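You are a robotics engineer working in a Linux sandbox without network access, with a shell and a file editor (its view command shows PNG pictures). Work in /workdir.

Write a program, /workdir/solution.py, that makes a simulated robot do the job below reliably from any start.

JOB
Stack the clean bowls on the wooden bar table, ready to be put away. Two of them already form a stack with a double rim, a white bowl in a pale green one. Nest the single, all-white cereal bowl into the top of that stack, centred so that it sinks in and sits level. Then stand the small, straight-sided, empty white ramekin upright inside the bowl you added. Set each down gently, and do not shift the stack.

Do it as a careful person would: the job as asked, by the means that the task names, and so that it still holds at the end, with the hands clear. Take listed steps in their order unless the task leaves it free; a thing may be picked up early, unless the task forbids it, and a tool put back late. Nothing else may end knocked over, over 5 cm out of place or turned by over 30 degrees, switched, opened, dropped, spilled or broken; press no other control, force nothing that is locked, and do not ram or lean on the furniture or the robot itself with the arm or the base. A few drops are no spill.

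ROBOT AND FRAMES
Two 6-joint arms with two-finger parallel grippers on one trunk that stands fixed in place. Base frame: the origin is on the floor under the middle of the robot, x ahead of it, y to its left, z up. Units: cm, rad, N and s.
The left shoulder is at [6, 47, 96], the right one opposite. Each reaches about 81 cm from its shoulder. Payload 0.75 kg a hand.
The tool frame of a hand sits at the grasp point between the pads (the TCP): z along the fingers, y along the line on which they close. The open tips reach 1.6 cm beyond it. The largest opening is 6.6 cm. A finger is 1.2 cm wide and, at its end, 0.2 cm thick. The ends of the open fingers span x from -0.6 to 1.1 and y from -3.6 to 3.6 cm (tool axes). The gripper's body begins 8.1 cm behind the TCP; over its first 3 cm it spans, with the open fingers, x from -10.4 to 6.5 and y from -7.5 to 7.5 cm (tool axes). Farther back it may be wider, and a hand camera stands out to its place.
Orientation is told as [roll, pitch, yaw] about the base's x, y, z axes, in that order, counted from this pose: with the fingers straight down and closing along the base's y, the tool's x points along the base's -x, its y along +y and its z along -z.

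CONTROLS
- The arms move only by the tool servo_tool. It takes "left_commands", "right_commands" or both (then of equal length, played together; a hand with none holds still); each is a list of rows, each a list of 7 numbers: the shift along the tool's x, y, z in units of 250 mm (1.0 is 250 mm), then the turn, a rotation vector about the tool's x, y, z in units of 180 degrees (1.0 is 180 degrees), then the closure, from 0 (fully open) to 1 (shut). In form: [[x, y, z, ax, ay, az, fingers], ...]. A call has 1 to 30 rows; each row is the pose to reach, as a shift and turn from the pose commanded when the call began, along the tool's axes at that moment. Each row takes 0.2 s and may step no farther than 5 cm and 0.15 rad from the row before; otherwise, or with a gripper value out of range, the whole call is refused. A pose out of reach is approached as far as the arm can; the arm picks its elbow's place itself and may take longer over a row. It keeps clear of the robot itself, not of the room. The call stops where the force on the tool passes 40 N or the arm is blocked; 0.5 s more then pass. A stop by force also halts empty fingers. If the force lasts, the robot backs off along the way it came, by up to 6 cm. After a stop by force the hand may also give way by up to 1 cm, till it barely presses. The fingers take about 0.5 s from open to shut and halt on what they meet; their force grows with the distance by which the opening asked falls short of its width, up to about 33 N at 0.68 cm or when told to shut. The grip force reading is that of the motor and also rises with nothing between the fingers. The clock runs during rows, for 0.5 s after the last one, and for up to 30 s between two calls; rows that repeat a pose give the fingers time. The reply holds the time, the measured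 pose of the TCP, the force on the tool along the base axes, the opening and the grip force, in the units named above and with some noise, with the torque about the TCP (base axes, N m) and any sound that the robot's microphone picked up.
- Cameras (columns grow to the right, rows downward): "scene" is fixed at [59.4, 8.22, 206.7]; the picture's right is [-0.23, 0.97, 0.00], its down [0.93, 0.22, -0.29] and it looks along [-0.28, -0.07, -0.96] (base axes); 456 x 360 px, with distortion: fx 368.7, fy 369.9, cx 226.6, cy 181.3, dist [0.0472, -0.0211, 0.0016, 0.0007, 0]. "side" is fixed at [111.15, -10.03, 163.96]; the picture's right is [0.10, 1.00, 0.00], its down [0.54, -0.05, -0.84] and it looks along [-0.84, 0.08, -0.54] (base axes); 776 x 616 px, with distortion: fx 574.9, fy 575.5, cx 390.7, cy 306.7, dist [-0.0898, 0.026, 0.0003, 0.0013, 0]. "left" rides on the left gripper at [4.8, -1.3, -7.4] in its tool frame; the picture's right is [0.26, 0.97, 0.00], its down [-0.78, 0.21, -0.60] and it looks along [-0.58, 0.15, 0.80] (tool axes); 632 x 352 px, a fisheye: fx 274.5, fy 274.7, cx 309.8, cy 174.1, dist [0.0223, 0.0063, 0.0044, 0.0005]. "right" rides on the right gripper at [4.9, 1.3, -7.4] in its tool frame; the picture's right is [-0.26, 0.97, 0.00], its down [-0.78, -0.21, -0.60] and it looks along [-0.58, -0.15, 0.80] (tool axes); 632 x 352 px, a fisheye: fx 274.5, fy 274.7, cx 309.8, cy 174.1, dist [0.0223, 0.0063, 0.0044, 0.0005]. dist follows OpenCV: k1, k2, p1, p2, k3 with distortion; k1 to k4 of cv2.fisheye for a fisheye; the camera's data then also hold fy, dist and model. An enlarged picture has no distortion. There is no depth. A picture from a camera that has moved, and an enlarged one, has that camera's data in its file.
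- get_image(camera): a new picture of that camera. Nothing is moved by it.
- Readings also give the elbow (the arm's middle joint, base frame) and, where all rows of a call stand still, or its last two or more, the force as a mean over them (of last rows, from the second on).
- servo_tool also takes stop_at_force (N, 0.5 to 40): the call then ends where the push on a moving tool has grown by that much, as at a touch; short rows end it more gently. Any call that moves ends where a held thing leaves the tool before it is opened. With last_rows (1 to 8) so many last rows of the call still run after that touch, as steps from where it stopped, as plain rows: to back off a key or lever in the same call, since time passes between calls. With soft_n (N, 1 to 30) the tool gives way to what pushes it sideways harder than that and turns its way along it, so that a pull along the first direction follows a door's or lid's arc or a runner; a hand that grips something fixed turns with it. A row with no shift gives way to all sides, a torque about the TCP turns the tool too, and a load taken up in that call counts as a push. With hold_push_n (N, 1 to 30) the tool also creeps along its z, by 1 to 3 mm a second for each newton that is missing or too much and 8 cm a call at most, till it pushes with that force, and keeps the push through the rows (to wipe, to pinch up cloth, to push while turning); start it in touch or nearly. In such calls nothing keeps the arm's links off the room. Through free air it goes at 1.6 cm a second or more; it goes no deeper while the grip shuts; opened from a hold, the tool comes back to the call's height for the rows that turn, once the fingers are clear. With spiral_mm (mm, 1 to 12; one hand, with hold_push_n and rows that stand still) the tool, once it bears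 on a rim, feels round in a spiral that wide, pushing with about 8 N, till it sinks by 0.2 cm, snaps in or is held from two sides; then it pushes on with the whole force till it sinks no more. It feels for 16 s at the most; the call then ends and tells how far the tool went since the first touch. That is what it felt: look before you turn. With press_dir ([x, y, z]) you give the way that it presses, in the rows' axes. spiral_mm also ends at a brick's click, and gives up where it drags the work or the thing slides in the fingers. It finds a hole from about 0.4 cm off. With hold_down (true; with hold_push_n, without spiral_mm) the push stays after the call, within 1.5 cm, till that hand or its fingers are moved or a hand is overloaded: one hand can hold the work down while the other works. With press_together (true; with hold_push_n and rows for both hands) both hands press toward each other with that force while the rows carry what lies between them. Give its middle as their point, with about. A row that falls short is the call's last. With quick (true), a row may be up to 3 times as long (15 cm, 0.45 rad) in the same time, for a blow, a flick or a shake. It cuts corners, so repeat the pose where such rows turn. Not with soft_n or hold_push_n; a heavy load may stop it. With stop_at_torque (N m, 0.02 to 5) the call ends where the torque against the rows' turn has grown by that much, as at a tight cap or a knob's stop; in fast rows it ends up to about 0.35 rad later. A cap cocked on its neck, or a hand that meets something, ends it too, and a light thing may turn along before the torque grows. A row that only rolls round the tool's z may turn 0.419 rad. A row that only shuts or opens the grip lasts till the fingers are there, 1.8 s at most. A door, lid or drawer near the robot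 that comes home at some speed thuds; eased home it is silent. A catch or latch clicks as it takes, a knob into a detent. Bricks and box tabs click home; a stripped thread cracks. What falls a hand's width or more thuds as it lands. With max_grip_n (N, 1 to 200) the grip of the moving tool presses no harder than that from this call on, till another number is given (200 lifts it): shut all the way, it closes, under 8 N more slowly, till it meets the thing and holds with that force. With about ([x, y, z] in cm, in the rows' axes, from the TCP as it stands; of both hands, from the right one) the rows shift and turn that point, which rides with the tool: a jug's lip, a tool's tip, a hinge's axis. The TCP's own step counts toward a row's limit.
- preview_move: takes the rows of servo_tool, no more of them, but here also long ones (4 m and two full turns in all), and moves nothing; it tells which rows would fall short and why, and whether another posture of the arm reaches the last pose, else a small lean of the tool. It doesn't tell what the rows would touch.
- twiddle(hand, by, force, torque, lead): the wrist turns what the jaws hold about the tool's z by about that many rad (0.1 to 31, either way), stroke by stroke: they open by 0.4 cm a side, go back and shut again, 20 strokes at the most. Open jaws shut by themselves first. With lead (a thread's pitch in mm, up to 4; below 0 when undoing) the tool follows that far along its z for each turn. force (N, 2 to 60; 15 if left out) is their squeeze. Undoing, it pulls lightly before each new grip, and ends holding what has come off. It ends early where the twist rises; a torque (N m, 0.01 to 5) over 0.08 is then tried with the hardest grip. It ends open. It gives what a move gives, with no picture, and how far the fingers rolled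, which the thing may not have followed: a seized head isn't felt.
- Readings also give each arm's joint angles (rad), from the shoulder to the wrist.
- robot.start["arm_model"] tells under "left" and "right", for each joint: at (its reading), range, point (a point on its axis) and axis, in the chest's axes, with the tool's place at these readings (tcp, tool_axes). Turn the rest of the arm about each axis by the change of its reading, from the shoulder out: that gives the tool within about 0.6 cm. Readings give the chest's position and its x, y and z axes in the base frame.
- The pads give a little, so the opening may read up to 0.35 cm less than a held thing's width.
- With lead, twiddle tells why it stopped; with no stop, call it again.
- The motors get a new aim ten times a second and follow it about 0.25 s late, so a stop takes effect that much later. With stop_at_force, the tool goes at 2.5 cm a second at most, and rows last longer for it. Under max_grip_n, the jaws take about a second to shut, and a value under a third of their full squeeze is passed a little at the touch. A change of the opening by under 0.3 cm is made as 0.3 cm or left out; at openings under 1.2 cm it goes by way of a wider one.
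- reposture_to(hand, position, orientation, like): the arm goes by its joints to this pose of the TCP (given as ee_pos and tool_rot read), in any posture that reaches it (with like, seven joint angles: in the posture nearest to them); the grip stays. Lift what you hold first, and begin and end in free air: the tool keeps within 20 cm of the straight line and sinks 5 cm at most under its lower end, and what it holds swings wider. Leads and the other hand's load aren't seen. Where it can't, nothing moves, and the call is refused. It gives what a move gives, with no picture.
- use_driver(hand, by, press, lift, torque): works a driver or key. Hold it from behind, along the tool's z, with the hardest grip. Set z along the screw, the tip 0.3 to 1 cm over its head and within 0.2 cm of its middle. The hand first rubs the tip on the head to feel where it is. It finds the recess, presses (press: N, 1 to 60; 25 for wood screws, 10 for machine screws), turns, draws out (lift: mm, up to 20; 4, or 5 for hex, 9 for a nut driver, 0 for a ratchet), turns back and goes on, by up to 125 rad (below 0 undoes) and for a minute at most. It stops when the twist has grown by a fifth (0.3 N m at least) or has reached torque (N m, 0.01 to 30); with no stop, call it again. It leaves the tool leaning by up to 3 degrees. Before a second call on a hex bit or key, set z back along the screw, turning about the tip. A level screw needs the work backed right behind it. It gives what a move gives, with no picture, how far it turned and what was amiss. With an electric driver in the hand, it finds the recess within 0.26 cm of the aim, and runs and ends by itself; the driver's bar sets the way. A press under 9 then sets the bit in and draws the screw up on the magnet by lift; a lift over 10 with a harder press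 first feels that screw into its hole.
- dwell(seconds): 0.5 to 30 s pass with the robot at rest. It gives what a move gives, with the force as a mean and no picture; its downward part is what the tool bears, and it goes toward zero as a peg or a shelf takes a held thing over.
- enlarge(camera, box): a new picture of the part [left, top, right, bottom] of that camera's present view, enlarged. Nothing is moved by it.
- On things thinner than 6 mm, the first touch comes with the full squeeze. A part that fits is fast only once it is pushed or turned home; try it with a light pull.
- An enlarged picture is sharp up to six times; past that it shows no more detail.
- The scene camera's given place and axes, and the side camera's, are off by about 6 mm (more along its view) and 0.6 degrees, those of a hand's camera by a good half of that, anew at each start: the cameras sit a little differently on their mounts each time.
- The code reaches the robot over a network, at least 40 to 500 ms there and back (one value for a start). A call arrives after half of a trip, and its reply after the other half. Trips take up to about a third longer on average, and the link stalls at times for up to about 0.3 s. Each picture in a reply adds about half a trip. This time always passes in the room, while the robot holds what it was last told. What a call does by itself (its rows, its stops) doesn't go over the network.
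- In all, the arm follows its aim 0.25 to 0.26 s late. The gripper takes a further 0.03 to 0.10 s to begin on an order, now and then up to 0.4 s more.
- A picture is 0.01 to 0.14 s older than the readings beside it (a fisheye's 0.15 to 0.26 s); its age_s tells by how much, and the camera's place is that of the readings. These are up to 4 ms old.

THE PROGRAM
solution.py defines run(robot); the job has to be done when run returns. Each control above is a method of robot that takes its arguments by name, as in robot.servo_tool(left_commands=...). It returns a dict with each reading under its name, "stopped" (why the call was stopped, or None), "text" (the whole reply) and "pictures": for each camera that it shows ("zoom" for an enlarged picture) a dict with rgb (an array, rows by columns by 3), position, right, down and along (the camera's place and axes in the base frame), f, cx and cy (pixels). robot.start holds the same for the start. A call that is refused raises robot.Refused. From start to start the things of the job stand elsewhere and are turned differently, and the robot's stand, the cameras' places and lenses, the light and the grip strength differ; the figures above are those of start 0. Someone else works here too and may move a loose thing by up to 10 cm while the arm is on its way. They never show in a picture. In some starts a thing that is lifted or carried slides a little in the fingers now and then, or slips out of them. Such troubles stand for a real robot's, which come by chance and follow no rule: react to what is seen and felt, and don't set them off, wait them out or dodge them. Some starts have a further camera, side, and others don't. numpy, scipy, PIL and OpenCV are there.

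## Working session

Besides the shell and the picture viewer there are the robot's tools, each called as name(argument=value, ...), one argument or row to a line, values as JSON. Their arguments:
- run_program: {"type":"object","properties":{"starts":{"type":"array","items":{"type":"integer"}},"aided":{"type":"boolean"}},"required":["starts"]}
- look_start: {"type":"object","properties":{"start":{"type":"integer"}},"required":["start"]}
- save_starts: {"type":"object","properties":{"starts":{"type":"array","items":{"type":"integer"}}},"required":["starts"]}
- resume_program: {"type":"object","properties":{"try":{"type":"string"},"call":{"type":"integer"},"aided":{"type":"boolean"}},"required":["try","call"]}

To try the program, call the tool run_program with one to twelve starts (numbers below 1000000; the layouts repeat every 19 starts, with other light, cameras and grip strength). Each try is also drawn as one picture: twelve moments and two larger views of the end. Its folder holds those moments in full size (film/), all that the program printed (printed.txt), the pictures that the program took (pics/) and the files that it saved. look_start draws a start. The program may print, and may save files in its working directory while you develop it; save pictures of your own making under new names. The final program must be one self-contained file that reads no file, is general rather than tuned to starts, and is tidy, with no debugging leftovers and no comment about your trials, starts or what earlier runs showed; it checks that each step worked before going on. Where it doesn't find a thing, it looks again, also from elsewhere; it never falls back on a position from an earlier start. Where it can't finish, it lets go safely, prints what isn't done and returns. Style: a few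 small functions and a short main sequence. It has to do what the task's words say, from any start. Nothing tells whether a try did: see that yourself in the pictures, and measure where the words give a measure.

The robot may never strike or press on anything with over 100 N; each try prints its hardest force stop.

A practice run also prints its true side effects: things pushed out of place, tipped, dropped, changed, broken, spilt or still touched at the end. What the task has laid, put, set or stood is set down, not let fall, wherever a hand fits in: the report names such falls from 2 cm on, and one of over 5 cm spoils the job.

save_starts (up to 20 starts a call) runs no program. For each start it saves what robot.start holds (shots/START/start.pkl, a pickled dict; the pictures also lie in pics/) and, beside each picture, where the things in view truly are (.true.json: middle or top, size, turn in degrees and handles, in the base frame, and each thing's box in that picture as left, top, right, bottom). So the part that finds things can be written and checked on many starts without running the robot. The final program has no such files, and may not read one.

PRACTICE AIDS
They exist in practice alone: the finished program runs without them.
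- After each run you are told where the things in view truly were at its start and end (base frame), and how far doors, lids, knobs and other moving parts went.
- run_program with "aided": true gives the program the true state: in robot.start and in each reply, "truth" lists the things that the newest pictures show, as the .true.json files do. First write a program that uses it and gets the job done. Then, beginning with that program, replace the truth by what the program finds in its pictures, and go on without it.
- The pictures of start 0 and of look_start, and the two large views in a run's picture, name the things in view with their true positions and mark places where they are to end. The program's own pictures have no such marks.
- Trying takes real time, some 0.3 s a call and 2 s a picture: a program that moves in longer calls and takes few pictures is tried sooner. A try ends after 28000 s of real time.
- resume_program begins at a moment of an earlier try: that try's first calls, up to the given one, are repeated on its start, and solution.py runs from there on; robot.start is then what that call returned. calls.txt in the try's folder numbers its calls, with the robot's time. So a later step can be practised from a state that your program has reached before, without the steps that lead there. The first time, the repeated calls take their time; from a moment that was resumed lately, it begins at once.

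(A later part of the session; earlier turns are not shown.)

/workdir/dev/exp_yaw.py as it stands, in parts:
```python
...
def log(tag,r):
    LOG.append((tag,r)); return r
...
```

```bash
cd /workdir; cat runs/004_start0/printed.txt | cut -c1-260
```

```text
  fit[survey] bowl [('scene', 2)] c[ 44.66  -2.17 105.99] n[ 0.01 -0.  ] share 1.00 | true [45.0, -3.0, 103.1] tilt 0 yaw 90.0 err [-0.36  0.84 -0.21]
  fit[survey] stack [('scene', 2)] c[ 44.83  -1.93 108.63] n[-0. -0.] share 0.33 | true [51.0, 17.0, 104.0] tilt 0 yaw 90.0 err [ -6.16 -18.93   1.53]
  fit[survey] bowl [('scene', 3)] c[ 50.57  17.7  107.03] n[ 0.01 -0.01] share 1.00 | true [45.0, -3.0, 103.1] tilt 0 yaw 90.0 err [ 5.53 20.74  0.83]
  fit[survey] stack [('scene', 3)] c[ 50.56  17.71 107.  ] n[ 0.01 -0.01] share 1.00 | true [51.0, 17.0, 104.0] tilt 0 yaw 90.0 err [-0.47  0.74 -0.1 ]
  fit[survey] ramekin [('scene', 4)] c[ 33.38  19.11 104.  ] n[ 0.01 -0.  ] share 0.98 | true [33.8, 18.4, 102.1] tilt 0 yaw -4.0 err [-0.44  0.71 -0.22]
#5 t9.5 r n17 d[  0.14   7.02 -12.19] p[29.81, -40.03, 128.02] F21 w6.6 g0.0 
  fit[__init__] stack [('scene', 7)] c[ 50.56  17.71 107.02] n[ 0.01 -0.  ] share 1.00 | true [51.0, 17.0, 104.0] tilt 0 yaw 90.0 err [-0.46  0.72 -0.08]
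  fit[__init__] stack [('right', 8)] c[ 51.55  14.61 111.39] n[ 0.06 -0.07] share 0.76 | true [51.0, 17.0, 104.0] tilt 0 yaw 90.0 err [ 0.37 -2.18  4.3 ]
  fit[__init__] stack [('right', 9)] c[ 52.75  17.   110.59] n[ 0.03 -0.06] share 0.48 | true [51.0, 17.0, 104.0] tilt 0 yaw 90.0 err [1.65 0.18 3.49]
  fit[__init__] stack [('side', 11)] c[ 51.37  17.3  107.04] n[-0.  0.] share 0.83 | true [51.0, 17.0, 104.0] tilt 0 yaw 90.0 err [ 0.38  0.29 -0.06]
   choice (np.float64(0.0), np.float64(0.0), np.float64(0.0), np.float64(4.73423461286638))
#12 t20.7 l n16 d[ -7.74 -39.93  -1.23] p[37.79, 7.23, 116.73] F24 w6.6 g0.1 
   mount [0.43 0.16 0.07] 0.9444444444444444
  fit[pick] bowl [('left', 14)] c[ 45.96  -1.46 104.73] n[-0.03 -0.1 ] share 0.68 | true [45.0, -3.0, 103.1] tilt 0 yaw 90.0 err [ 1.04  1.84 -1.46]
   miss [-0.13 -0.08 12.23] [ 2.74  4.37 -0.47]
#15 t25.2 l n8 d[-0.8   0.33  8.69] p[40.59, 4.96, 109.11] F6 w6.6 g0.0 
  fit[pick] bowl [('left', 16)] c[ 45.72  -2.15 104.92] n[-0.03 -0.1 ] share 0.53 | true [45.0, -3.0, 103.1] tilt 0 yaw 90.0 err [ 0.81  1.14 -1.26]
   miss [ 0.51 -0.07  3.75] [ 0.35  0.06 -0.55]
#17 t28.3 l n5 d[ 0.5  -0.05  3.75] p[41.22, 3.8, 105.65] F7 w6.6 g0.0 
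  fit[pick] bowl [('left', 18)] c[ 45.58  -2.51 105.01] n[-0.03 -0.1 ] share 0.51 | true [45.0, -3.0, 103.1] tilt 0 yaw 90.0 err [ 0.68  0.79 -1.18]
   miss [ 0.27 -0.35  0.06] [-0.08 -0.34 -0.71]
#19 t31.7 l n5 d[0. 0. 0.] p[41.21, 3.74, 105.55] F4 w0.53 g33.1 
#20 t33.9 l n6 d[-0.17 -0.74 -1.85] p[41.22, 3.72, 106.7] F28 w0.53 g33.1 
  fit[in_hand] bowl [('left', 21)] c[ 45.04  -2.33 106.04] n[-0.05 -0.09] share 0.43 | true [44.5, -2.8, 104.1] tilt 1 yaw 87.0 err [ 0.7   0.76 -1.15]
   held [ 0.92 -6.44  3.05] [ 0.02 -0.39 -0.92] nominal [ 0.3  -6.53  3.34] [ 0.   -0.42 -0.91] 0.43333333333333335
#22 t37.5 l n9 d[-3.72  0.39 -9.23] p[41.57, 7.75, 113.7] F21 w0.53 g32.5 
#23 t41.1 l n13 d[-14.12   3.8   -4.04] p[45.24, 22.77, 115.71] F16 w0.53 g32.8 
  fit[carry] bowl [('scene', 24), ('side', 25)] c[ 49.91  18.52 116.57] n[0.   0.12] share 0.91 | true [50.4, 17.5, 113.6] tilt 7 yaw 105.0 err [-0.49  0.66 -0.11]
#26 t45.1 l n5 d[ 0.29 -0.    2.57] p[45.45, 22.43, 114.62] F22 w0.53 g33.3 
  fit[carry] bowl [('scene', 27), ('side', 28)] c[ 50.05  18.11 114.91] n[-0.02  0.01] share 0.92 | true [50.6, 17.4, 111.9] tilt 1 yaw 105.0 err [-0.49  0.67 -0.09]
   at 6.700000000000003 [-0.51  0.4   1.21] [-0.02  0.01  1.  ]
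#29 t49.1 l n6 d[0.26 0.56 3.26] p[45.85, 21.99, 111.74] F5 w0.53 g33.9 
  fit[carry] bowl [('scene', 30), ('side', 31)] c[ 50.49  17.69 111.81] n[-0. -0.] share 0.92 | true [50.9, 17.0, 108.8] tilt 0 yaw 105.0 err [-0.4   0.7  -0.09]
   at 4.5 [-0.07 -0.02  0.31] [-0. -0.  1.]
#32 t52.8 l n4 d[0.09 0.64 1.88] p[45.93, 21.86, 109.61] F7 w0.53 g33.2 
  fit[carry] bowl [('scene', 33), ('side', 34)] c[ 50.62  17.56 109.62] n[ 0. -0.] share 0.90 | true [51.0, 16.9, 106.6] tilt 1 yaw 105.0 err [-0.39  0.67 -0.08]
   at 2.8 [ 0.06 -0.15 -0.18] [ 0. -0.  1.]
#35 t56.3 l n3 d[-0.05  0.35  0.58] p[45.97, 21.92, 108.58] F12 w0.5 g32.9 
  fit[carry] bowl [('scene', 36), ('side', 37)] c[ 50.64  17.65 108.83] n[-0.01  0.01] share 0.90 | true [51.1, 16.9, 105.8] tilt 1 yaw 105.0 err [-0.42  0.71 -0.07]
   at 2.0 [ 0.08 -0.06 -0.17] [-0.01  0.01  1.  ]
#38 t59.8 l n3 d[0.01 0.16 0.17] p[45.93, 21.95, 108.61] F10 w0.53 g33.2 
  fit[carry] bowl [('scene', 39), ('side', 40)] c[ 50.62  17.67 108.84] n[-0.01  0.01] share 0.91 | true [51.1, 16.9, 105.8] tilt 1 yaw 105.0 err [-0.45  0.73 -0.06]
   at 1.5 [ 0.06 -0.04  0.33] [-0.01  0.01  1.  ]
  fit[in_hand] bowl [('left', 41)] c[ 51.32  17.31 107.95] n[-0.   -0.09] share 0.44 | true [51.1, 16.9, 105.8] tilt 1 yaw 105.0 err [ 0.24  0.69 -0.94]
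   held [ 0.98 -6.44  2.93] [ 0.01 -0.38 -0.93] nominal [ 0.3  -6.53  3.34] [ 0.   -0.42 -0.91] 0.44166666666666665
#42 t64.5 l n4 d[0. 0. 0.] p[45.93, 21.96, 108.64] F11 w1.49 g0.0 
  fit[carry] bowl [('scene', 43), ('side', 44)] c[ 50.6   17.68 108.83] n[-0.01  0.01] share 0.91 | true [51.1, 16.9, 105.8] tilt 1 yaw 105.0 err [-0.47  0.74 -0.07]
#45 t68.7 l n7 d[-0.07 -0.33 -3.94] p[45.22, 22.29, 111.15] F8 w1.49 g0.0 
#46 t71.0 l n7 d[-0. -0. -4.] p[44.03, 22.82, 115.02] F7 w1.49 g0.0 
#47 t73.2 l n6 d[-0.13  6.08 -5.12] p[37.88, 26.71, 118.54] F17 w1.49 g0.2 
#48 t74.7 l n1 d[0. 0. 0.] p[37.75, 26.74, 118.49] F8 w6.55 g0.0 
#49 t78.7 l n14 d[-12.54  17.76  -2.35] p[29.99, 47.31, 116.02] F13 w6.55 g0.0 
  fit[carry] bowl [('scene', 50), ('side', 51)] c[ 50.6   17.68 108.83] n[-0.01  0.01] share 0.99 | true [51.1, 16.9, 105.8] tilt 1 yaw 105.0 err [-0.47  0.75 -0.07]
   end [ 0.04 -0.03  1.83] [-0.01  0.01  1.  ]
  fit[survey] ramekin [('scene', 53)] c[ 33.37  19.11 103.99] n[ 0.01 -0.  ] share 0.97 | true [33.8, 18.4, 102.1] tilt 0 yaw -4.0 err [-0.45  0.72 -0.23]
   choice (np.float64(0.0), np.float64(0.0), np.float64(0.0), np.float64(8.645702768905469))
#54 t89.3 l n25 d[  2.86 -23.3   -0.58] p[26.99, 23.94, 116.75] F13 w6.55 g0.0 
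   mount [0.41 0.13 0.03] 0.7936507936507936
  fit[pick] ramekin [('left', 56)] c[ 34.35  19.94 102.78] n[ 0.  -0.1] share 0.86 | true [33.8, 18.4, 102.1] tilt 0 yaw -4.0 err [ 0.54  1.74 -1.43]
   miss [-3.1  -0.87 15.26] [-2.53  4.67  0.99]
#57 t94.7 l n11 d[-4.06 -1.32 11.42] p[29.51, 20.51, 106.02] F7 w6.55 g0.0 
  fit[pick] ramekin [('left', 58)] c[ 34.15  18.75 103.22] n[-0.  -0.1] share 0.86 | true [33.8, 18.4, 102.1] tilt 0 yaw -4.0 err [ 0.35  0.56 -0.99]
   miss [0.69 0.42 4.25] [ 1.32  0.99 -0.92]
#59 t97.7 l n5 d[0.61 0.53 4.26] p[30.1, 17.69, 102.57] F7 w6.55 g0.0 
  fit[pick] ramekin [('left', 60)] c[ 34.17  18.36 103.52] n[-0.01 -0.1 ] share 0.75 | true [33.8, 18.4, 102.1] tilt 0 yaw -4.0 err [ 0.39  0.17 -0.69]
   miss [ 0.75 -0.01 -0.23] [-0.02 -0.89 -0.71]
#61 t100.2 l n3 d[ 0.75 -0.01 -0.24] p[30.27, 17.28, 102.95] F11 w6.55 g0.1 
  fit[pick] ramekin [('left', 62)] c[ 34.18  18.4  103.57] n[-0.01 -0.1 ] share 0.71 | true [33.8, 18.4, 102.1] tilt 0 yaw -4.0 err [ 0.4   0.2  -0.64]
   miss [ 0.18 -0.   -0.22] [-0.3  -0.22 -0.3 ]
#63 t102.9 l n3 d[ 0.18 -0.   -0.23] p[30.32, 17.26, 103.03] F6 w6.55 g0.1 
  fit[pick] ramekin [('left', 64)] c[ 34.22  18.43 103.56] n[-0.01 -0.1 ] share 0.72 | true [33.8, 18.4, 102.1] tilt 0 yaw -4.0 err [ 0.43  0.23 -0.65]
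   miss [ 0.09 -0.   -0.18] [-0.   -0.27  0.13]
#65 t105.6 l n3 d[ 0.09 -0.   -0.18] p[30.28, 17.18, 103.16] F5 w6.55 g0.1 
  fit[pick] ramekin [('left', 66)] c[ 34.2   18.42 103.53] n[-0.01 -0.1 ] share 0.72 | true [33.8, 18.4, 102.1] tilt 0 yaw -4.0 err [ 0.42  0.23 -0.68]
#67 t108.9 l n5 d[0. 0. 0.] p[30.37, 17.23, 103.27] F6 w0.48 g33.3 
#68 t111.2 l n6 d[ 1.14 -0.07 -1.64] p[30.31, 17.18, 104.55] F10 w0.48 g33.3 
  fit[in_hand] ramekin [('left', 69)] c[ 34.33  18.02 104.62] n[ 0.09 -0.14] share 0.60 | true [33.6, 18.0, 103.3] tilt 3 yaw -7.0 err [ 0.54  0.31 -0.78]
   held [ 0.43 -4.07  0.34] [ 0.68 -0.06 -0.73] nominal [ 0.3  -4.08  0.  ] [ 0.64  0.   -0.77] 0.6
#70 t115.1 l n9 d[ 6.93 -1.92 -7.61] p[32.31, 16.35, 114.5] F9 w0.48 g33.1 
#71 t118.5 l n12 d[  5.57 -12.11   5.87] p[46.7, 16.18, 116.19] F18 w0.48 g32.8 
  fit[carry] ramekin [('scene', 72), ('side', 73)] c[ 49.3   18.89 117.48] n[-0.09  0.16] share 0.67 | true [50.0, 17.9, 115.4] tilt 10 yaw 5.0 err [-0.52  0.65 -0.  ]
#74 t123.2 l n7 d[-1.52 -0.22  3.92] p[48.07, 15.06, 112.4] F21 w0.48 g33.3 
  fit[carry] ramekin [('scene', 75), ('side', 76)] c[ 50.6   17.47 113.44] n[0. 0.] share 0.67 | true [51.1, 16.7, 111.3] tilt 0 yaw 4.0 err [-0.5   0.76  0.02]
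   at 4.75 [-0.01 -0.21 -0.14] [0. 0. 1.]
#77 t127.1 l n4 d[-1.06  0.01  1.25] p[48.13, 15.04, 110.49] F11 w0.48 g33.0 
  fit[carry] ramekin [('scene', 78), ('side', 79)] c[ 50.73  17.47 111.5 ] n[ 0.01 -0.  ] share 0.67 | true [51.2, 16.8, 109.3] tilt 1 yaw 4.0 err [-0.49  0.68  0.08]
   at 3.0 [ 0.13 -0.2  -0.33] [ 0.01 -0.    1.  ]
#80 t131.0 l n4 d[-0.86  0.09  0.86] p[48.16, 15.08, 108.79] F14 w0.48 g33.3 
  fit[carry] ramekin [('scene', 81), ('side', 82)] c[ 50.79  17.55 109.82] n[ 0.01 -0.01] share 0.66 | true [51.2, 16.9, 107.7] tilt 1 yaw 4.0 err [-0.43  0.67 -0.  ]
   at 1.5 [ 0.19 -0.12 -0.51] [ 0.01 -0.01  1.  ]
#83 t134.7 l n3 d[-0.29  0.11  0.07] p[48.16, 15.16, 107.9] F20 w0.46 g32.9 
  fit[carry] ramekin [('scene', 84), ('side', 85)] c[ 50.8   17.67 108.95] n[ 0.01 -0.01] share 0.65 | true [51.2, 17.0, 106.8] tilt 1 yaw 5.0 err [-0.43  0.69  0.03]
   at 0.8 [ 0.2  -0.01 -0.68] [ 0.01 -0.01  1.  ]
  fit[in_hand] ramekin [('left', 86)] c[ 51.63  16.9  108.15] n[ 0.02 -0.12] share 0.66 | true [51.2, 17.0, 106.8] tilt 1 yaw 5.0 err [ 0.38  0.15 -0.75]
   held [ 0.25 -3.87  0.2 ] [ 0.64 -0.03 -0.77] nominal [ 0.3  -4.08  0.  ] [ 0.64  0.   -0.77] 0.6583333333333333
#87 t139.8 l n4 d[0. 0. 0.] p[48.13, 15.19, 108.18] F18 w1.49 g0.1 
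  fit[carry] ramekin [('scene', 88), ('side', 89)] c[ 50.62  17.71 108.37] n[0.05 0.09] share 0.75 | true [51.0, 16.8, 106.2] tilt 6 yaw 5.0 err [-0.48  0.72  0.06]
#90 t144.4 l n7 d[ 0.55 -0.08 -3.83] p[46.98, 16.44, 111.31] F8 w1.49 g0.0 
#91 t146.8 l n7 d[ 0. -0. -4.] p[45.68, 18.39, 114.7] F8 w1.49 g0.0 
#92 t149.2 l n7 d[-3.79  2.71 -6.71] p[39.5, 22.69, 118.63] F14 w1.49 g0.1 
#93 t150.5 l n1 d[0. 0. 0.] p[39.5, 22.76, 118.65] F10 w6.6 g0.0 
#94 t156.7 l n26 d[-22.97  -4.2  -11.89] p[29.98, 47.32, 115.94] F11 w6.6 g0.0 
  fit[carry] ramekin [('scene', 95), ('side', 96)] c[ 50.63  17.7  108.38] n[0.05 0.09] share 0.96 | true [51.0, 16.8, 106.2] tilt 6 yaw 5.0 err [-0.47  0.72  0.07]
   end [ 0.03  0.02 -0.45] [0.05 0.09 1.  ]
```

```bash
cd /workdir; for r in 005 006 007; do echo == $r; cat runs/${r}_start0/printed.txt | cut -c1-200; done; ls runs/004_start0 runs/004_start0/pics | head -80; cat shots/0/pics/000_scene.true.json
```

```text
== 005
start z 109.53 F [2.1, -1.1, 2.6] bowl [51.0, 16.9, 106.6] 105.0 1 sage [51.0, 17.0, 104.0] 90.0 0 
down z 108.53 F [8.7, -6.2, 14.5] bowl [51.2, 16.9, 105.8] 105.0 1 sage [51.1, 16.9, 104.1] 90.0 0 
  nudge z 108.52 F [8.7, -5.9, 14.2] bowl [51.2, 16.9, 105.9] 105.0 1 sage [51.1, 16.9, 104.1] 90.0 0 
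down z 108.49 F [3.5, -1.2, 7.6] bowl [51.3, 16.9, 105.8] 101.0 1 sage [51.2, 16.9, 104.1] 90.0 1 
  nudge z 108.41 F [3.7, -1.9, 9.3] bowl [51.3, 16.8, 105.8] 101.0 1 sage [51.2, 16.9, 104.1] 90.0 0 
down z 108.25 F [9.5, -6.9, 12.1] bowl [51.2, 16.9, 105.6] 97.0 1 sage [51.2, 16.9, 104.1] 90.0 0 
  nudge z 108.22 F [10.0, -7.0, 11.2] bowl [51.2, 16.9, 105.6] 97.0 1 sage [51.2, 16.9, 104.1] 91.0 0 
down z 108.16 F [4.0, -1.6, 5.9] bowl [51.3, 17.0, 105.5] 94.0 1 sage [51.1, 17.1, 104.1] 92.0 0 
  nudge z 108.12 F [8.1, -4.7, 13.8] bowl [51.3, 17.0, 105.5] 94.0 1 sage [51.1, 17.1, 104.1] 92.0 0 
down z 108.11 F [3.3, -0.5, 7.0] bowl [51.3, 17.0, 105.5] 90.0 1 sage [51.1, 17.1, 104.1] 92.0 0 
  nudge z 108.08 F [6.6, -2.5, 13.3] bowl [51.3, 17.0, 105.5] 90.0 2 sage [51.1, 17.1, 104.1] 92.0 0 
down z 108.09 F [7.9, -3.6, 12.0] bowl [51.3, 17.0, 105.6] 86.0 2 sage [51.1, 17.0, 104.1] 92.0 0 
  nudge z 108.07 F [7.7, -2.4, 13.7] bowl [51.3, 17.0, 105.6] 86.0 2 sage [51.2, 17.0, 104.1] 92.0 0 
down z 108.13 F [8.3, -3.4, 12.1] bowl [51.3, 16.9, 105.8] 82.0 3 sage [51.2, 17.0, 104.1] 91.0 0 
  nudge z 108.09 F [8.2, -2.6, 15.1] bowl [51.3, 16.9, 105.8] 82.0 3 sage [51.2, 17.0, 104.1] 91.0 0 
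down z 108.26 F [5.8, -2.2, 12.4] bowl [51.3, 16.9, 105.9] 77.0 2 sage [51.2, 17.0, 104.1] 91.0 0 
  nudge z 108.22 F [8.1, -3.4, 14.8] bowl [51.3, 16.9, 105.9] 77.0 2 sage [51.2, 17.0, 104.1] 91.0 0 
down z 108.26 F [10.8, -2.8, 13.5] bowl [51.3, 16.9, 105.9] 74.0 3 sage [51.2, 17.0, 104.1] 91.0 0 
  nudge z 108.21 F [10.2, -3.9, 15.1] bowl [51.3, 16.8, 105.9] 73.0 3 sage [51.2, 16.9, 104.1] 90.0 0 
down z 108.18 F [11.6, -4.5, 13.8] bowl [51.3, 16.9, 105.9] 69.0 2 sage [51.2, 17.0, 104.1] 90.0 0 
  nudge z 108.11 F [12.5, -5.0, 14.4] bowl [51.3, 16.9, 105.9] 69.0 3 sage [51.2, 17.0, 104.1] 91.0 0 
down z 108.08 F [9.2, -2.9, 11.9] bowl [51.3, 16.9, 105.8] 65.0 2 sage [51.2, 17.0, 104.1] 91.0 0 
  nudge z 108.03 F [11.8, -4.4, 14.1] bowl [51.3, 16.9, 105.8] 65.0 3 sage [51.2, 17.0, 104.1] 91.0 0 
== 006
start z 109.53 F [2.1, -1.1, 2.6] bowl [51.0, 16.9, 106.6] 105.0 1 sage [51.0, 17.0, 104.0] 90.0 0 
turned z 109.75 F [-13.1, 6.9, -10.6] bowl [51.3, 17.1, 107.1] 91.0 1 sage [51.0, 17.0, 104.0] 90.0 0 
turned z 109.13 F [4.7, -2.2, 3.9] bowl [51.2, 17.1, 106.4] 90.0 1 sage [51.0, 17.0, 104.0] 90.0 0 
  nudge z 108.9 F [5.3, -2.8, 4.1] bowl [51.3, 17.1, 106.2] 90.0 1 sage [51.0, 17.0, 104.0] 90.0 0 
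  nudge z 108.64 F [4.9, -2.9, 4.1] bowl [51.3, 17.0, 106.0] 90.0 1 sage [51.0, 17.0, 104.0] 90.0 0 
  nudge z 108.37 F [5.6, -3.1, 4.2] bowl [51.3, 17.0, 105.7] 90.0 1 sage [51.0, 17.0, 104.0] 90.0 0 
  nudge z 108.11 F [6.7, -4.1, 8.0] bowl [51.2, 17.0, 105.5] 90.0 1 sage [51.0, 17.0, 104.1] 90.0 0 
  nudge z 108.11 F [9.3, -5.4, 11.8] bowl [51.2, 17.0, 105.5] 90.0 2 sage [51.0, 17.0, 104.1] 90.0 0 
open 0.7 0.67 z 108.17 F [1.5, -1.0, 1.6] bowl [51.2, 16.9, 105.1] 89.0 1 sage [51.2, 16.8, 104.1] 89.0 0 
open 1.1 1.08 z 108.14 F [1.6, 0.0, 3.3] bowl [51.2, 16.9, 105.1] 89.0 0 sage [51.2, 16.8, 104.1] 89.0 0 
open 1.5 1.46 z 108.13 F [-0.6, 1.2, -0.6] bowl [51.2, 16.9, 105.1] 89.0 0 sage [51.2, 16.8, 104.1] 89.0 0 
out z 110.56 F [0.6, -1.4, -7.8] bowl [51.2, 16.9, 105.1] 89.0 0 sage [51.2, 16.8, 104.1] 89.0 0 
== 007
start z 109.53 F [2.1, -1.1, 2.6] bowl [51.0, 16.9, 106.6] 105.0 1 sage [51.0, 17.0, 104.0] 90.0 0 
turned z 109.74 F [-12.8, 12.4, -12.5] bowl [50.5, 16.9, 106.1] 130.0 4 sage [51.0, 17.0, 104.0] 90.0 0 
turned z 110.18 F [-14.1, 12.1, -13.0] bowl [50.9, 16.9, 106.5] 131.0 4 sage [51.0, 17.0, 104.0] 90.0 0 
  nudge z 110.18 F [-3.6, 2.1, -1.0] bowl [51.0, 16.9, 106.6] 131.0 4 sage [51.0, 17.0, 104.0] 90.0 0 
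  nudge z 109.93 F [2.0, -2.6, 3.6] bowl [51.1, 16.8, 106.3] 131.0 4 sage [51.0, 17.0, 104.0] 90.0 0 
  nudge z 109.74 F [2.0, -2.9, 4.6] bowl [51.1, 16.8, 106.2] 131.0 4 sage [51.0, 17.0, 104.0] 90.0 0 
  nudge z 109.39 F [4.5, -4.0, 6.0] bowl [51.1, 16.7, 105.8] 131.0 4 sage [51.1, 17.0, 104.1] 90.0 1 
  nudge z 109.23 F [3.0, -4.0, 5.2] bowl [51.1, 16.7, 105.7] 131.0 3 sage [51.1, 16.9, 104.2] 91.0 1 
  nudge z 108.93 F [4.3, -5.0, 6.4] bowl [51.2, 16.7, 105.5] 131.0 3 sage [51.1, 16.8, 104.2] 93.0 2 
  nudge z 108.73 F [6.3, -7.8, 10.0] bowl [51.2, 16.6, 105.4] 131.0 2 sage [51.2, 16.8, 104.1] 93.0 1 
  nudge z 108.62 F [6.7, -6.5, 11.3] bowl [51.2, 16.6, 105.4] 131.0 2 sage [51.2, 16.7, 104.1] 93.0 0 
open 0.7 0.67 z 108.55 F [1.4, -2.8, 5.5] bowl [51.3, 16.7, 105.1] 129.0 0 sage [51.3, 16.7, 104.1] 93.0 0 
open 1.1 1.06 z 108.54 F [-2.1, -0.3, 2.3] bowl [51.3, 16.7, 105.1] 129.0 0 sage [51.3, 16.7, 104.1] 93.0 0 
open 1.5 1.49 z 108.52 F [0.9, -0.4, 1.7] bowl [51.3, 16.7, 105.1] 129.0 0 sage [51.3, 16.7, 104.1] 93.0 0 
out z 111.41 F [-2.6, 4.2, -7.8] bowl [51.3, 16.7, 105.1] 129.0 0 sage [51.3, 16.7, 104.1] 93.0 0 
runs/004_start0:
calls.txt
film
film.png
log.pkl
pics
printed.txt
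solution.py

runs/004_start0/pics:
000_left.json
000_left.png
000_right.json
000_right.png
000_scene.json
000_scene.png
000_side.json
000_side.png
001_scene.json
001_scene.png
002_zoom.json
002_zoom.png
003_zoom.json
003_zoom.png
004_zoom.json
004_zoom.png
007_scene.json
007_scene.png
008_zoom.json
008_zoom.png
009_right.json
009_right.png
010_zoom.json
010_zoom.png
011_side.json
011_side.png
012_zoom.json
012_zoom.png
016_left.json
016_left.png
017_left.json
017_left.png
019_left.json
019_left.png
022_left.json
022_left.png
026_left.json
026_left.png
030_zoom.json
030_zoom.png
031_zoom.json
031_zoom.png
034_zoom.json
034_zoom.png
035_zoom.json
035_zoom.png
037_zoom.json
037_zoom.png
038_zoom.json
038_zoom.png
041_zoom.json
041_zoom.png
042_zoom.json
042_zoom.png
045_zoom.json
045_zoom.png
046_zoom.json
046_zoom.png
048_zoom.json
048_zoom.png
049_zoom.json
049_zoom.png
050_left.json
050_left.png
053_zoom.json
053_zoom.png
054_zoom.json
054_zoom.png
062_zoom.json
062_zoom.png
{"time_s": 0.0, "things": [{"name": "cereal bowl", "centre": [45.0, -3.0, 103.1], "size": [14.8, 14.1, 6.2], "yaw": 90.0, "tilt": 0, "foot_top_z": [100.0, 106.2], "box": [175, 203, 229, 257]}, {"name": "pantry bowl", "top": [51.0, 17.0, 100.5], "size": [5.2, 5.2], "yaw": 90.0}, {"name": "ramekin", "centre": [33.8, 18.4, 102.1], "size": [8.6, 8.6, 4.2], "yaw": -4.0, "tilt": 0, "foot_top_z": [100.0, 104.3], "box": [268, 193, 300, 226]}, {"name": "sage bowl", "centre": [51.0, 17.0, 104.0], "size": [14.8, 14.1, 6.2], "yaw": 90.0, "tilt": 0, "foot_top_z": [100.9, 107.1], "box": [242, 239, 298, 297]}, {"name": "cereal bowl", "centre": [51.0, 17.0, 103.1], "size": [14.8, 14.1, 6.2], "yaw": 90.0, "tilt": 0, "foot_top_z": [100.0, 106.2]}]}
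```

View /workdir/runs/004_start0/film.png

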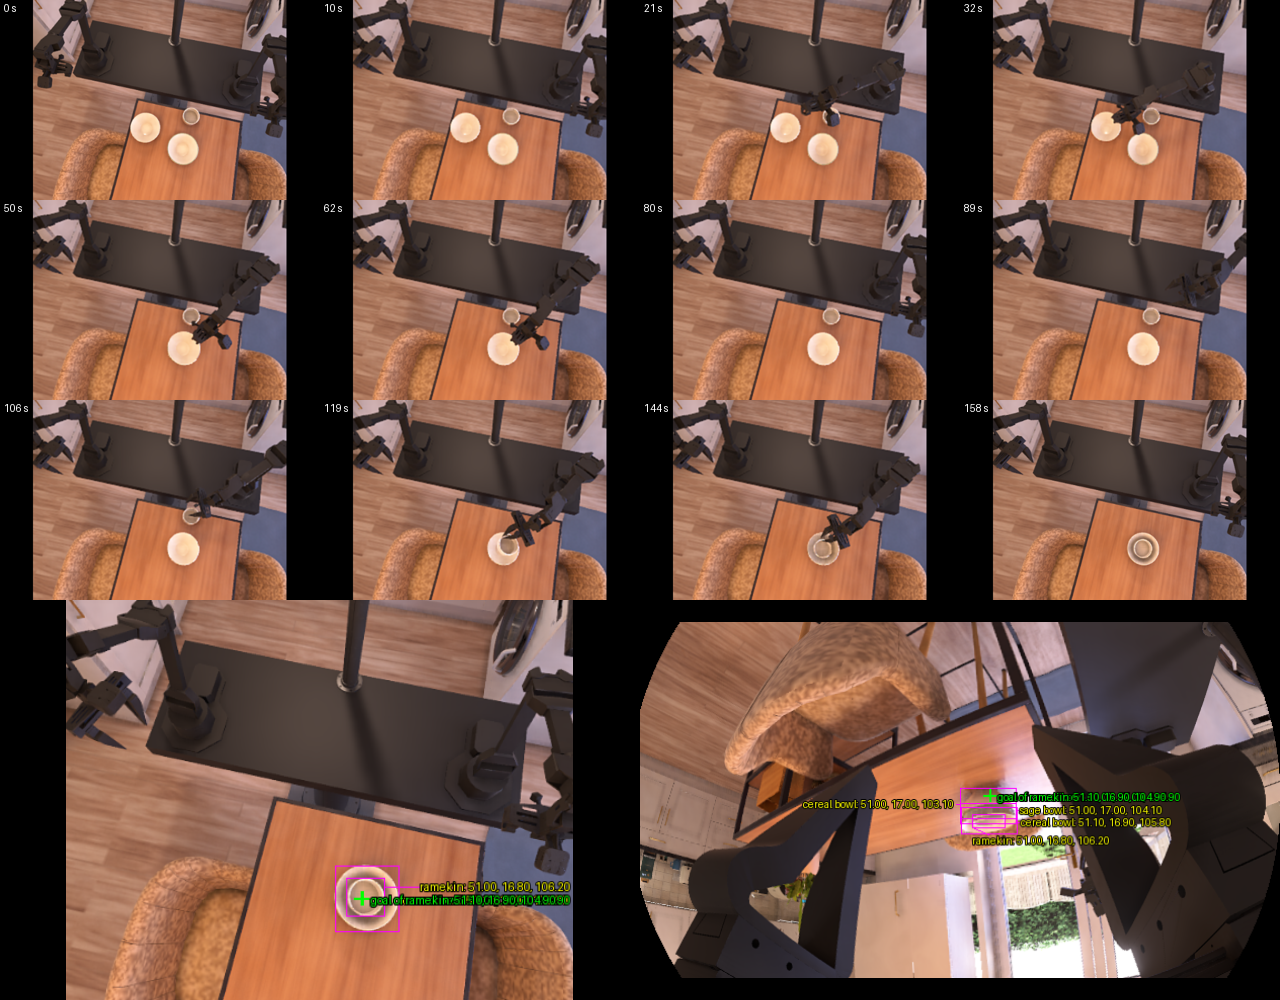

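```bash
cd /workdir/dev; cat > q1.py <<'E'
import pickle,numpy as np
np.set_printoptions(precision=3,suppress=True,linewidth=220)
L=pickle.load(open('../runs/004_start0/log.pkl','rb'))
n=0
for e in L:
    if e[0]=='call':
        n+=1
        r=e[3]
        if e[1]=='servo_tool' and 'left_commands' in e[2] and n>20:
            rows=np.array(e[2]['left_commands'])
            print(n,'rot',np.degrees(rows[-1,3:6]*np.pi).round(1),r['left_ee_pos'],'F',r['left_ft_force'],'q',r['left_joint angles'],r['left_elbow'])
        elif n in(81,82,84,85): print(n,e[1],{k:v for k,v in r.items() if k in('time','left_ee_pos','left_ft_force')}, list(r))
n=0
for e in L:
    if e[0]=='call':
        n+=1
        if n in (83,84): print(e[3]['text'][:1500])
E
python3 q1.py
```

```text
22 rot [  7.4  -2.2 -18.3] [41.57, 7.75, 113.7] F [12.1, -16.0, 5.0] q [0.881, 0.34, 0.0, 0.92, -0.126, 1.426, 1.85] [15.93, 34.9, 122.3]
23 rot [-4.2  0.3 -0.8] [45.24, 22.77, 115.71] F [12.4, -9.8, 2.4] q [0.532, 0.126, 0.0, 1.14, 0.049, 1.473, 1.538] [14.31, 42.1, 125.0]
26 rot [-3.5 -5.2  2.1] [45.45, 22.43, 114.62] F [-13.5, 10.1, -14.3] q [0.585, 0.152, 0.0, 1.133, -0.063, 1.487, 1.559] [14.71, 41.2, 124.71]
29 rot [-1.3 -0.1  0.1] [45.85, 21.99, 111.74] F [3.3, -0.2, 4.2] q [0.59, 0.161, 0.0, 1.216, -0.072, 1.412, 1.569] [14.89, 41.12, 124.7]
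32 rot [-0.2  0.2 -0.1] [45.93, 21.86, 109.61] F [3.4, -3.4, 4.5] q [0.59, 0.161, 0.0, 1.288, -0.068, 1.349, 1.569] [14.89, 41.12, 124.7]
35 rot [ 0.3  0.  -0. ] [45.97, 21.92, 108.58] F [6.8, -5.7, 7.6] q [0.588, 0.157, 0.0, 1.325, -0.068, 1.316, 1.574] [14.79, 41.11, 124.72]
38 rot [-0.9 -0.2  0.1] [45.93, 21.95, 108.61] F [-4.5, 4.3, -7.9] q [0.588, 0.157, 0.0, 1.325, -0.066, 1.318, 1.574] [14.79, 41.11, 124.72]
42 rot [0. 0. 0.] [45.93, 21.96, 108.64] F [6.5, -4.7, 6.8] q [0.588, 0.157, 0.0, 1.323, -0.066, 1.321, 1.573] [14.79, 41.11, 124.72]
45 rot [0. 0. 0.] [45.22, 22.29, 111.15] F [0.6, 0.1, -7.5] q [0.592, 0.157, 0.0, 1.232, -0.066, 1.436, 1.573] [14.79, 41.11, 124.72]
46 rot [0. 0. 0.] [44.03, 22.82, 115.02] F [1.5, 0.4, -6.7] q [0.597, 0.148, 0.0, 1.112, -0.068, 1.567, 1.569] [14.49, 41.19, 124.81]
47 rot [0. 0. 0.] [37.88, 26.71, 118.54] F [12.6, -6.7, 8.5] q [0.606, -0.089, 0.0, 1.286, -0.072, 1.609, 1.571] [8.72, 45.1, 126.41]
48 rot [0. 0. 0.] [37.75, 26.74, 118.49] F [6.8, -3.1, 2.1] q [0.607, -0.089, 0.0, 1.288, -0.073, 1.614, 1.571] [8.72, 45.1, 126.41]
49 rot [-15.6  13.3  55.6] [29.99, 47.31, 116.02] F [10.2, -1.0, 7.2] q [-0.028, -0.339, 0.0, 1.58, 0.017, 1.902, -0.016] [1.71, 46.88, 126.31]
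54 rot [  37.3   25.9 -104.2] [26.99, 23.94, 116.75] F [9.3, -3.1, 8.8] q [0.586, -0.497, 0.0, 1.834, 0.414, 1.25, 2.468] [-1.6, 51.99, 125.21]
57 rot [ 2.5 -4.7 -1. ] [29.51, 20.51, 106.02] F [1.0, 1.3, 6.3] q [0.709, -0.372, 0.0, 2.072, 0.316, 0.883, 2.508] [2.01, 50.51, 126.1]
59 rot [-1.3 -1.   0.9] [30.1, 17.69, 102.57] F [-3.2, 5.8, -0.4] q [0.764, -0.25, 0.0, 2.07, 0.318, 0.791, 2.513] [4.79, 48.11, 126.49]
61 rot [0.  0.9 0.7] [30.27, 17.28, 102.95] F [-6.9, 8.3, -3.6] q [0.766, -0.244, 0.0, 2.056, 0.328, 0.791, 2.501] [4.91, 47.99, 126.6]
63 rot [0.3 0.2 0.3] [30.32, 17.26, 103.03] F [-1.9, 5.1, -2.8] q [0.768, -0.243, 0.0, 2.053, 0.321, 0.791, 2.505] [5.0, 48.02, 126.61]
65 rot [ 0.   0.3 -0.1] [30.28, 17.18, 103.16] F [-3.0, 0.6, -3.8] q [0.768, -0.243, 0.0, 2.051, 0.326, 0.792, 2.501] [5.0, 48.02, 126.61]
67 rot [0. 0. 0.] [30.37, 17.23, 103.27] F [-4.3, 3.7, -0.2] q [0.766, -0.244, 0.0, 2.047, 0.328, 0.798, 2.496] [5.0, 48.02, 126.61]
68 rot [0. 0. 0.] [30.31, 17.18, 104.55] F [0.4, -0.5, -9.8] q [0.766, -0.244, 0.0, 1.997, 0.309, 0.864, 2.529] [4.88, 48.01, 126.62]
70 rot [ 9.4  8.6 -8.5] [32.31, 16.35, 114.5] F [1.9, -1.2, -8.3] q [0.822, -0.297, 0.0, 1.778, 0.101, 0.911, 2.899] [3.91, 49.3, 126.4]
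71 rot [-0.3  0.1  0.2] [46.7, 16.18, 116.19] F [-12.8, 6.1, -10.9] q [0.538, 0.079, 0.0, 1.325, 0.337, 1.028, 2.569] [13.1, 42.8, 125.41]
74 rot [ -0.  -10.4   0.9] [48.07, 15.06, 112.4] F [-14.5, 10.0, -12.3] q [0.579, 0.223, 0.0, 1.183, 0.202, 1.169, 2.646] [16.38, 40.19, 123.89]
77 rot [ 0.1 -0.2  0.1] [48.13, 15.04, 110.49] F [7.1, -6.2, 5.7] q [0.579, 0.222, 0.0, 1.246, 0.206, 1.117, 2.635] [16.4, 40.2, 124.01]
80 rot [0.3 0.3 0.1] [48.16, 15.08, 108.79] F [11.0, -6.7, 5.7] q [0.578, 0.22, 0.0, 1.302, 0.211, 1.068, 2.623] [16.31, 40.21, 123.99]
81 enlarge {} ['stopped', 'text', '6.61 times; it has an f, cx and cy of its own', 'truth']
82 enlarge {} ['stopped', 'text', '6.12 times; it has an f, cx and cy of its own', 'truth']
83 rot [0.4 0.7 0.2] [48.16, 15.16, 107.9] F [15.6, -11.1, 4.8] q [0.578, 0.218, 0.0, 1.333, 0.211, 1.04, 2.616] [16.3, 40.31, 124.0]
84 enlarge {} ['stopped', 'text', '6.61 times; it has an f, cx and cy of its own', 'truth']
85 enlarge {} ['stopped', 'text', '6.11 times; it has an f, cx and cy of its own', 'truth']
87 rot [0. 0. 0.] [48.13, 15.19, 108.18] F [14.7, -10.0, 4.0] q [0.578, 0.211, 0.0, 1.339, 0.216, 1.035, 2.608] [16.11, 40.4, 124.11]
90 rot [0. 0. 0.] [46.98, 16.44, 111.31] F [0.5, -1.6, -7.6] q [0.564, 0.164, 0.0, 1.297, 0.216, 1.131, 2.611] [15.1, 41.19, 124.6]
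91 rot [0. 0. 0.] [45.68, 18.39, 114.7] F [0.2, -1.4, -7.7] q [0.541, 0.105, 0.0, 1.262, 0.218, 1.227, 2.611] [13.71, 42.3, 125.21]
92 rot [0. 0. 0.] [39.5, 22.69, 118.63] F [10.6, -7.2, 6.2] q [0.524, -0.136, 0.0, 1.419, 0.225, 1.293, 2.611] [7.61, 46.11, 126.49]
93 rot [0. 0. 0.] [39.5, 22.76, 118.65] F [7.1, -5.6, 4.0] q [0.522, -0.138, 0.0, 1.421, 0.225, 1.293, 2.611] [7.61, 46.11, 126.49]
94 rot [-39.1 -15.3 115.3] [29.98, 47.32, 115.94] F [8.9, -2.1, 5.6] q [-0.028, -0.339, 0.0, 1.583, 0.019, 1.901, -0.024] [1.59, 46.88, 126.3]
time: 134.7
left_ee_pos: [48.16, 15.16, 107.9]
left_tool_rot: [-0.087, 0.578, 2.07]
left_ft_force: [15.6, -11.1, 4.8]
left_wrist_torque: [0.2, 0.3, -0.04]
left_width: 0.46
left_finger_force: 32.9
left_joint angles: [0.578, 0.218, 0.0, 1.333, 0.211, 1.04, 2.616]
left_elbow: [16.3, 40.31, 124.0]
right_ee_pos: [29.97, -40.11, 128.1]
right_tool_rot: [0.0, -0.557, 1.225]
right_ft_force: [-0.4, -0.5, 0.6]
right_wrist_torque: [-0.03, 0.01, -0.01]
right_width: 6.6
right_finger_force: 0.1
right_joint angles: [-0.147, -0.291, 0.0, 1.19, 0.616, 2.033, -1.033]
right_elbow: [3.1, -46.62, 126.39]
left joints allow a turn about the tool's z of: [5.585, -0.349]
chest position: [-0.01, 0.0, 96.01]
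chest axes: [[1.0, 0.0, 0.0], [0.0, 1.0, 0.0], [0.0, 0.0, 1.0]]
6.61 times; it has an f, cx and cy of its own
```

save_starts(
  starts=[100,101,102,103,104,105,106,107,108,109,110,111,112,113,114,115,116,117,118,119],
)

```text
shots/100: start.pkl, pics/000_scene.true.json, pics/000_right.true.json, pics/000_left.true.json, pics/000_side.true.json
shots/101: start.pkl, pics/000_scene.true.json, pics/000_right.true.json, pics/000_left.true.json, pics/000_side.true.json
shots/102: start.pkl, pics/000_scene.true.json, pics/000_right.true.json, pics/000_left.true.json, pics/000_side.true.json
shots/103: start.pkl, pics/000_scene.true.json, pics/000_right.true.json, pics/000_left.true.json, pics/000_side.true.json
shots/104: start.pkl, pics/000_scene.true.json, pics/000_right.true.json, pics/000_left.true.json, pics/000_side.true.json
shots/105: start.pkl, pics/000_scene.true.json, pics/000_right.true.json, pics/000_left.true.json, pics/000_side.true.json
shots/106: start.pkl, pics/000_scene.true.json, pics/000_right.true.json, pics/000_left.true.json, pics/000_side.true.json
shots/107: start.pkl, pics/000_scene.true.json, pics/000_right.true.json, pics/000_left.true.json, pics/000_side.true.json
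shots/108: start.pkl, pics/000_scene.true.json, pics/000_right.true.json, pics/000_left.true.json, pics/000_side.true.json
shots/109: start.pkl, pics/000_scene.true.json, pics/000_right.true.json, pics/000_left.true.json, pics/000_side.true.json
shots/110: start.pkl, pics/000_scene.true.json, pics/000_right.true.json, pics/000_left.true.json, pics/000_side.true.json
shots/111: start.pkl, pics/000_scene.true.json, pics/000_right.true.json, pics/000_left.true.json, pics/000_side.true.json
shots/112: start.pkl, pics/000_scene.true.json, pics/000_right.true.json, pics/000_left.true.json, pics/000_side.true.json
shots/113: start.pkl, pics/000_scene.true.json, pics/000_right.true.json, pics/000_left.true.json, pics/000_side.true.json
shots/114: start.pkl, pics/000_scene.true.json, pics/000_right.true.json, pics/000_left.true.json, pics/000_side.true.json
shots/115: start.pkl, pics/000_scene.true.json, pics/000_right.true.json, pics/000_left.true.json, pics/000_side.true.json
shots/116: start.pkl, pics/000_scene.true.json, pics/000_right.true.json, pics/000_left.true.json, pics/000_side.true.json
shots/117: start.pkl, pics/000_scene.true.json, pics/000_right.true.json, pics/000_left.true.json, pics/000_side.true.json
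shots/118: start.pkl, pics/000_scene.true.json, pics/000_right.true.json, pics/000_left.true.json, pics/000_side.true.json
shots/119: start.pkl, pics/000_scene.true.json, pics/000_right.true.json, pics/000_left.true.json, pics/000_side.true.json
```

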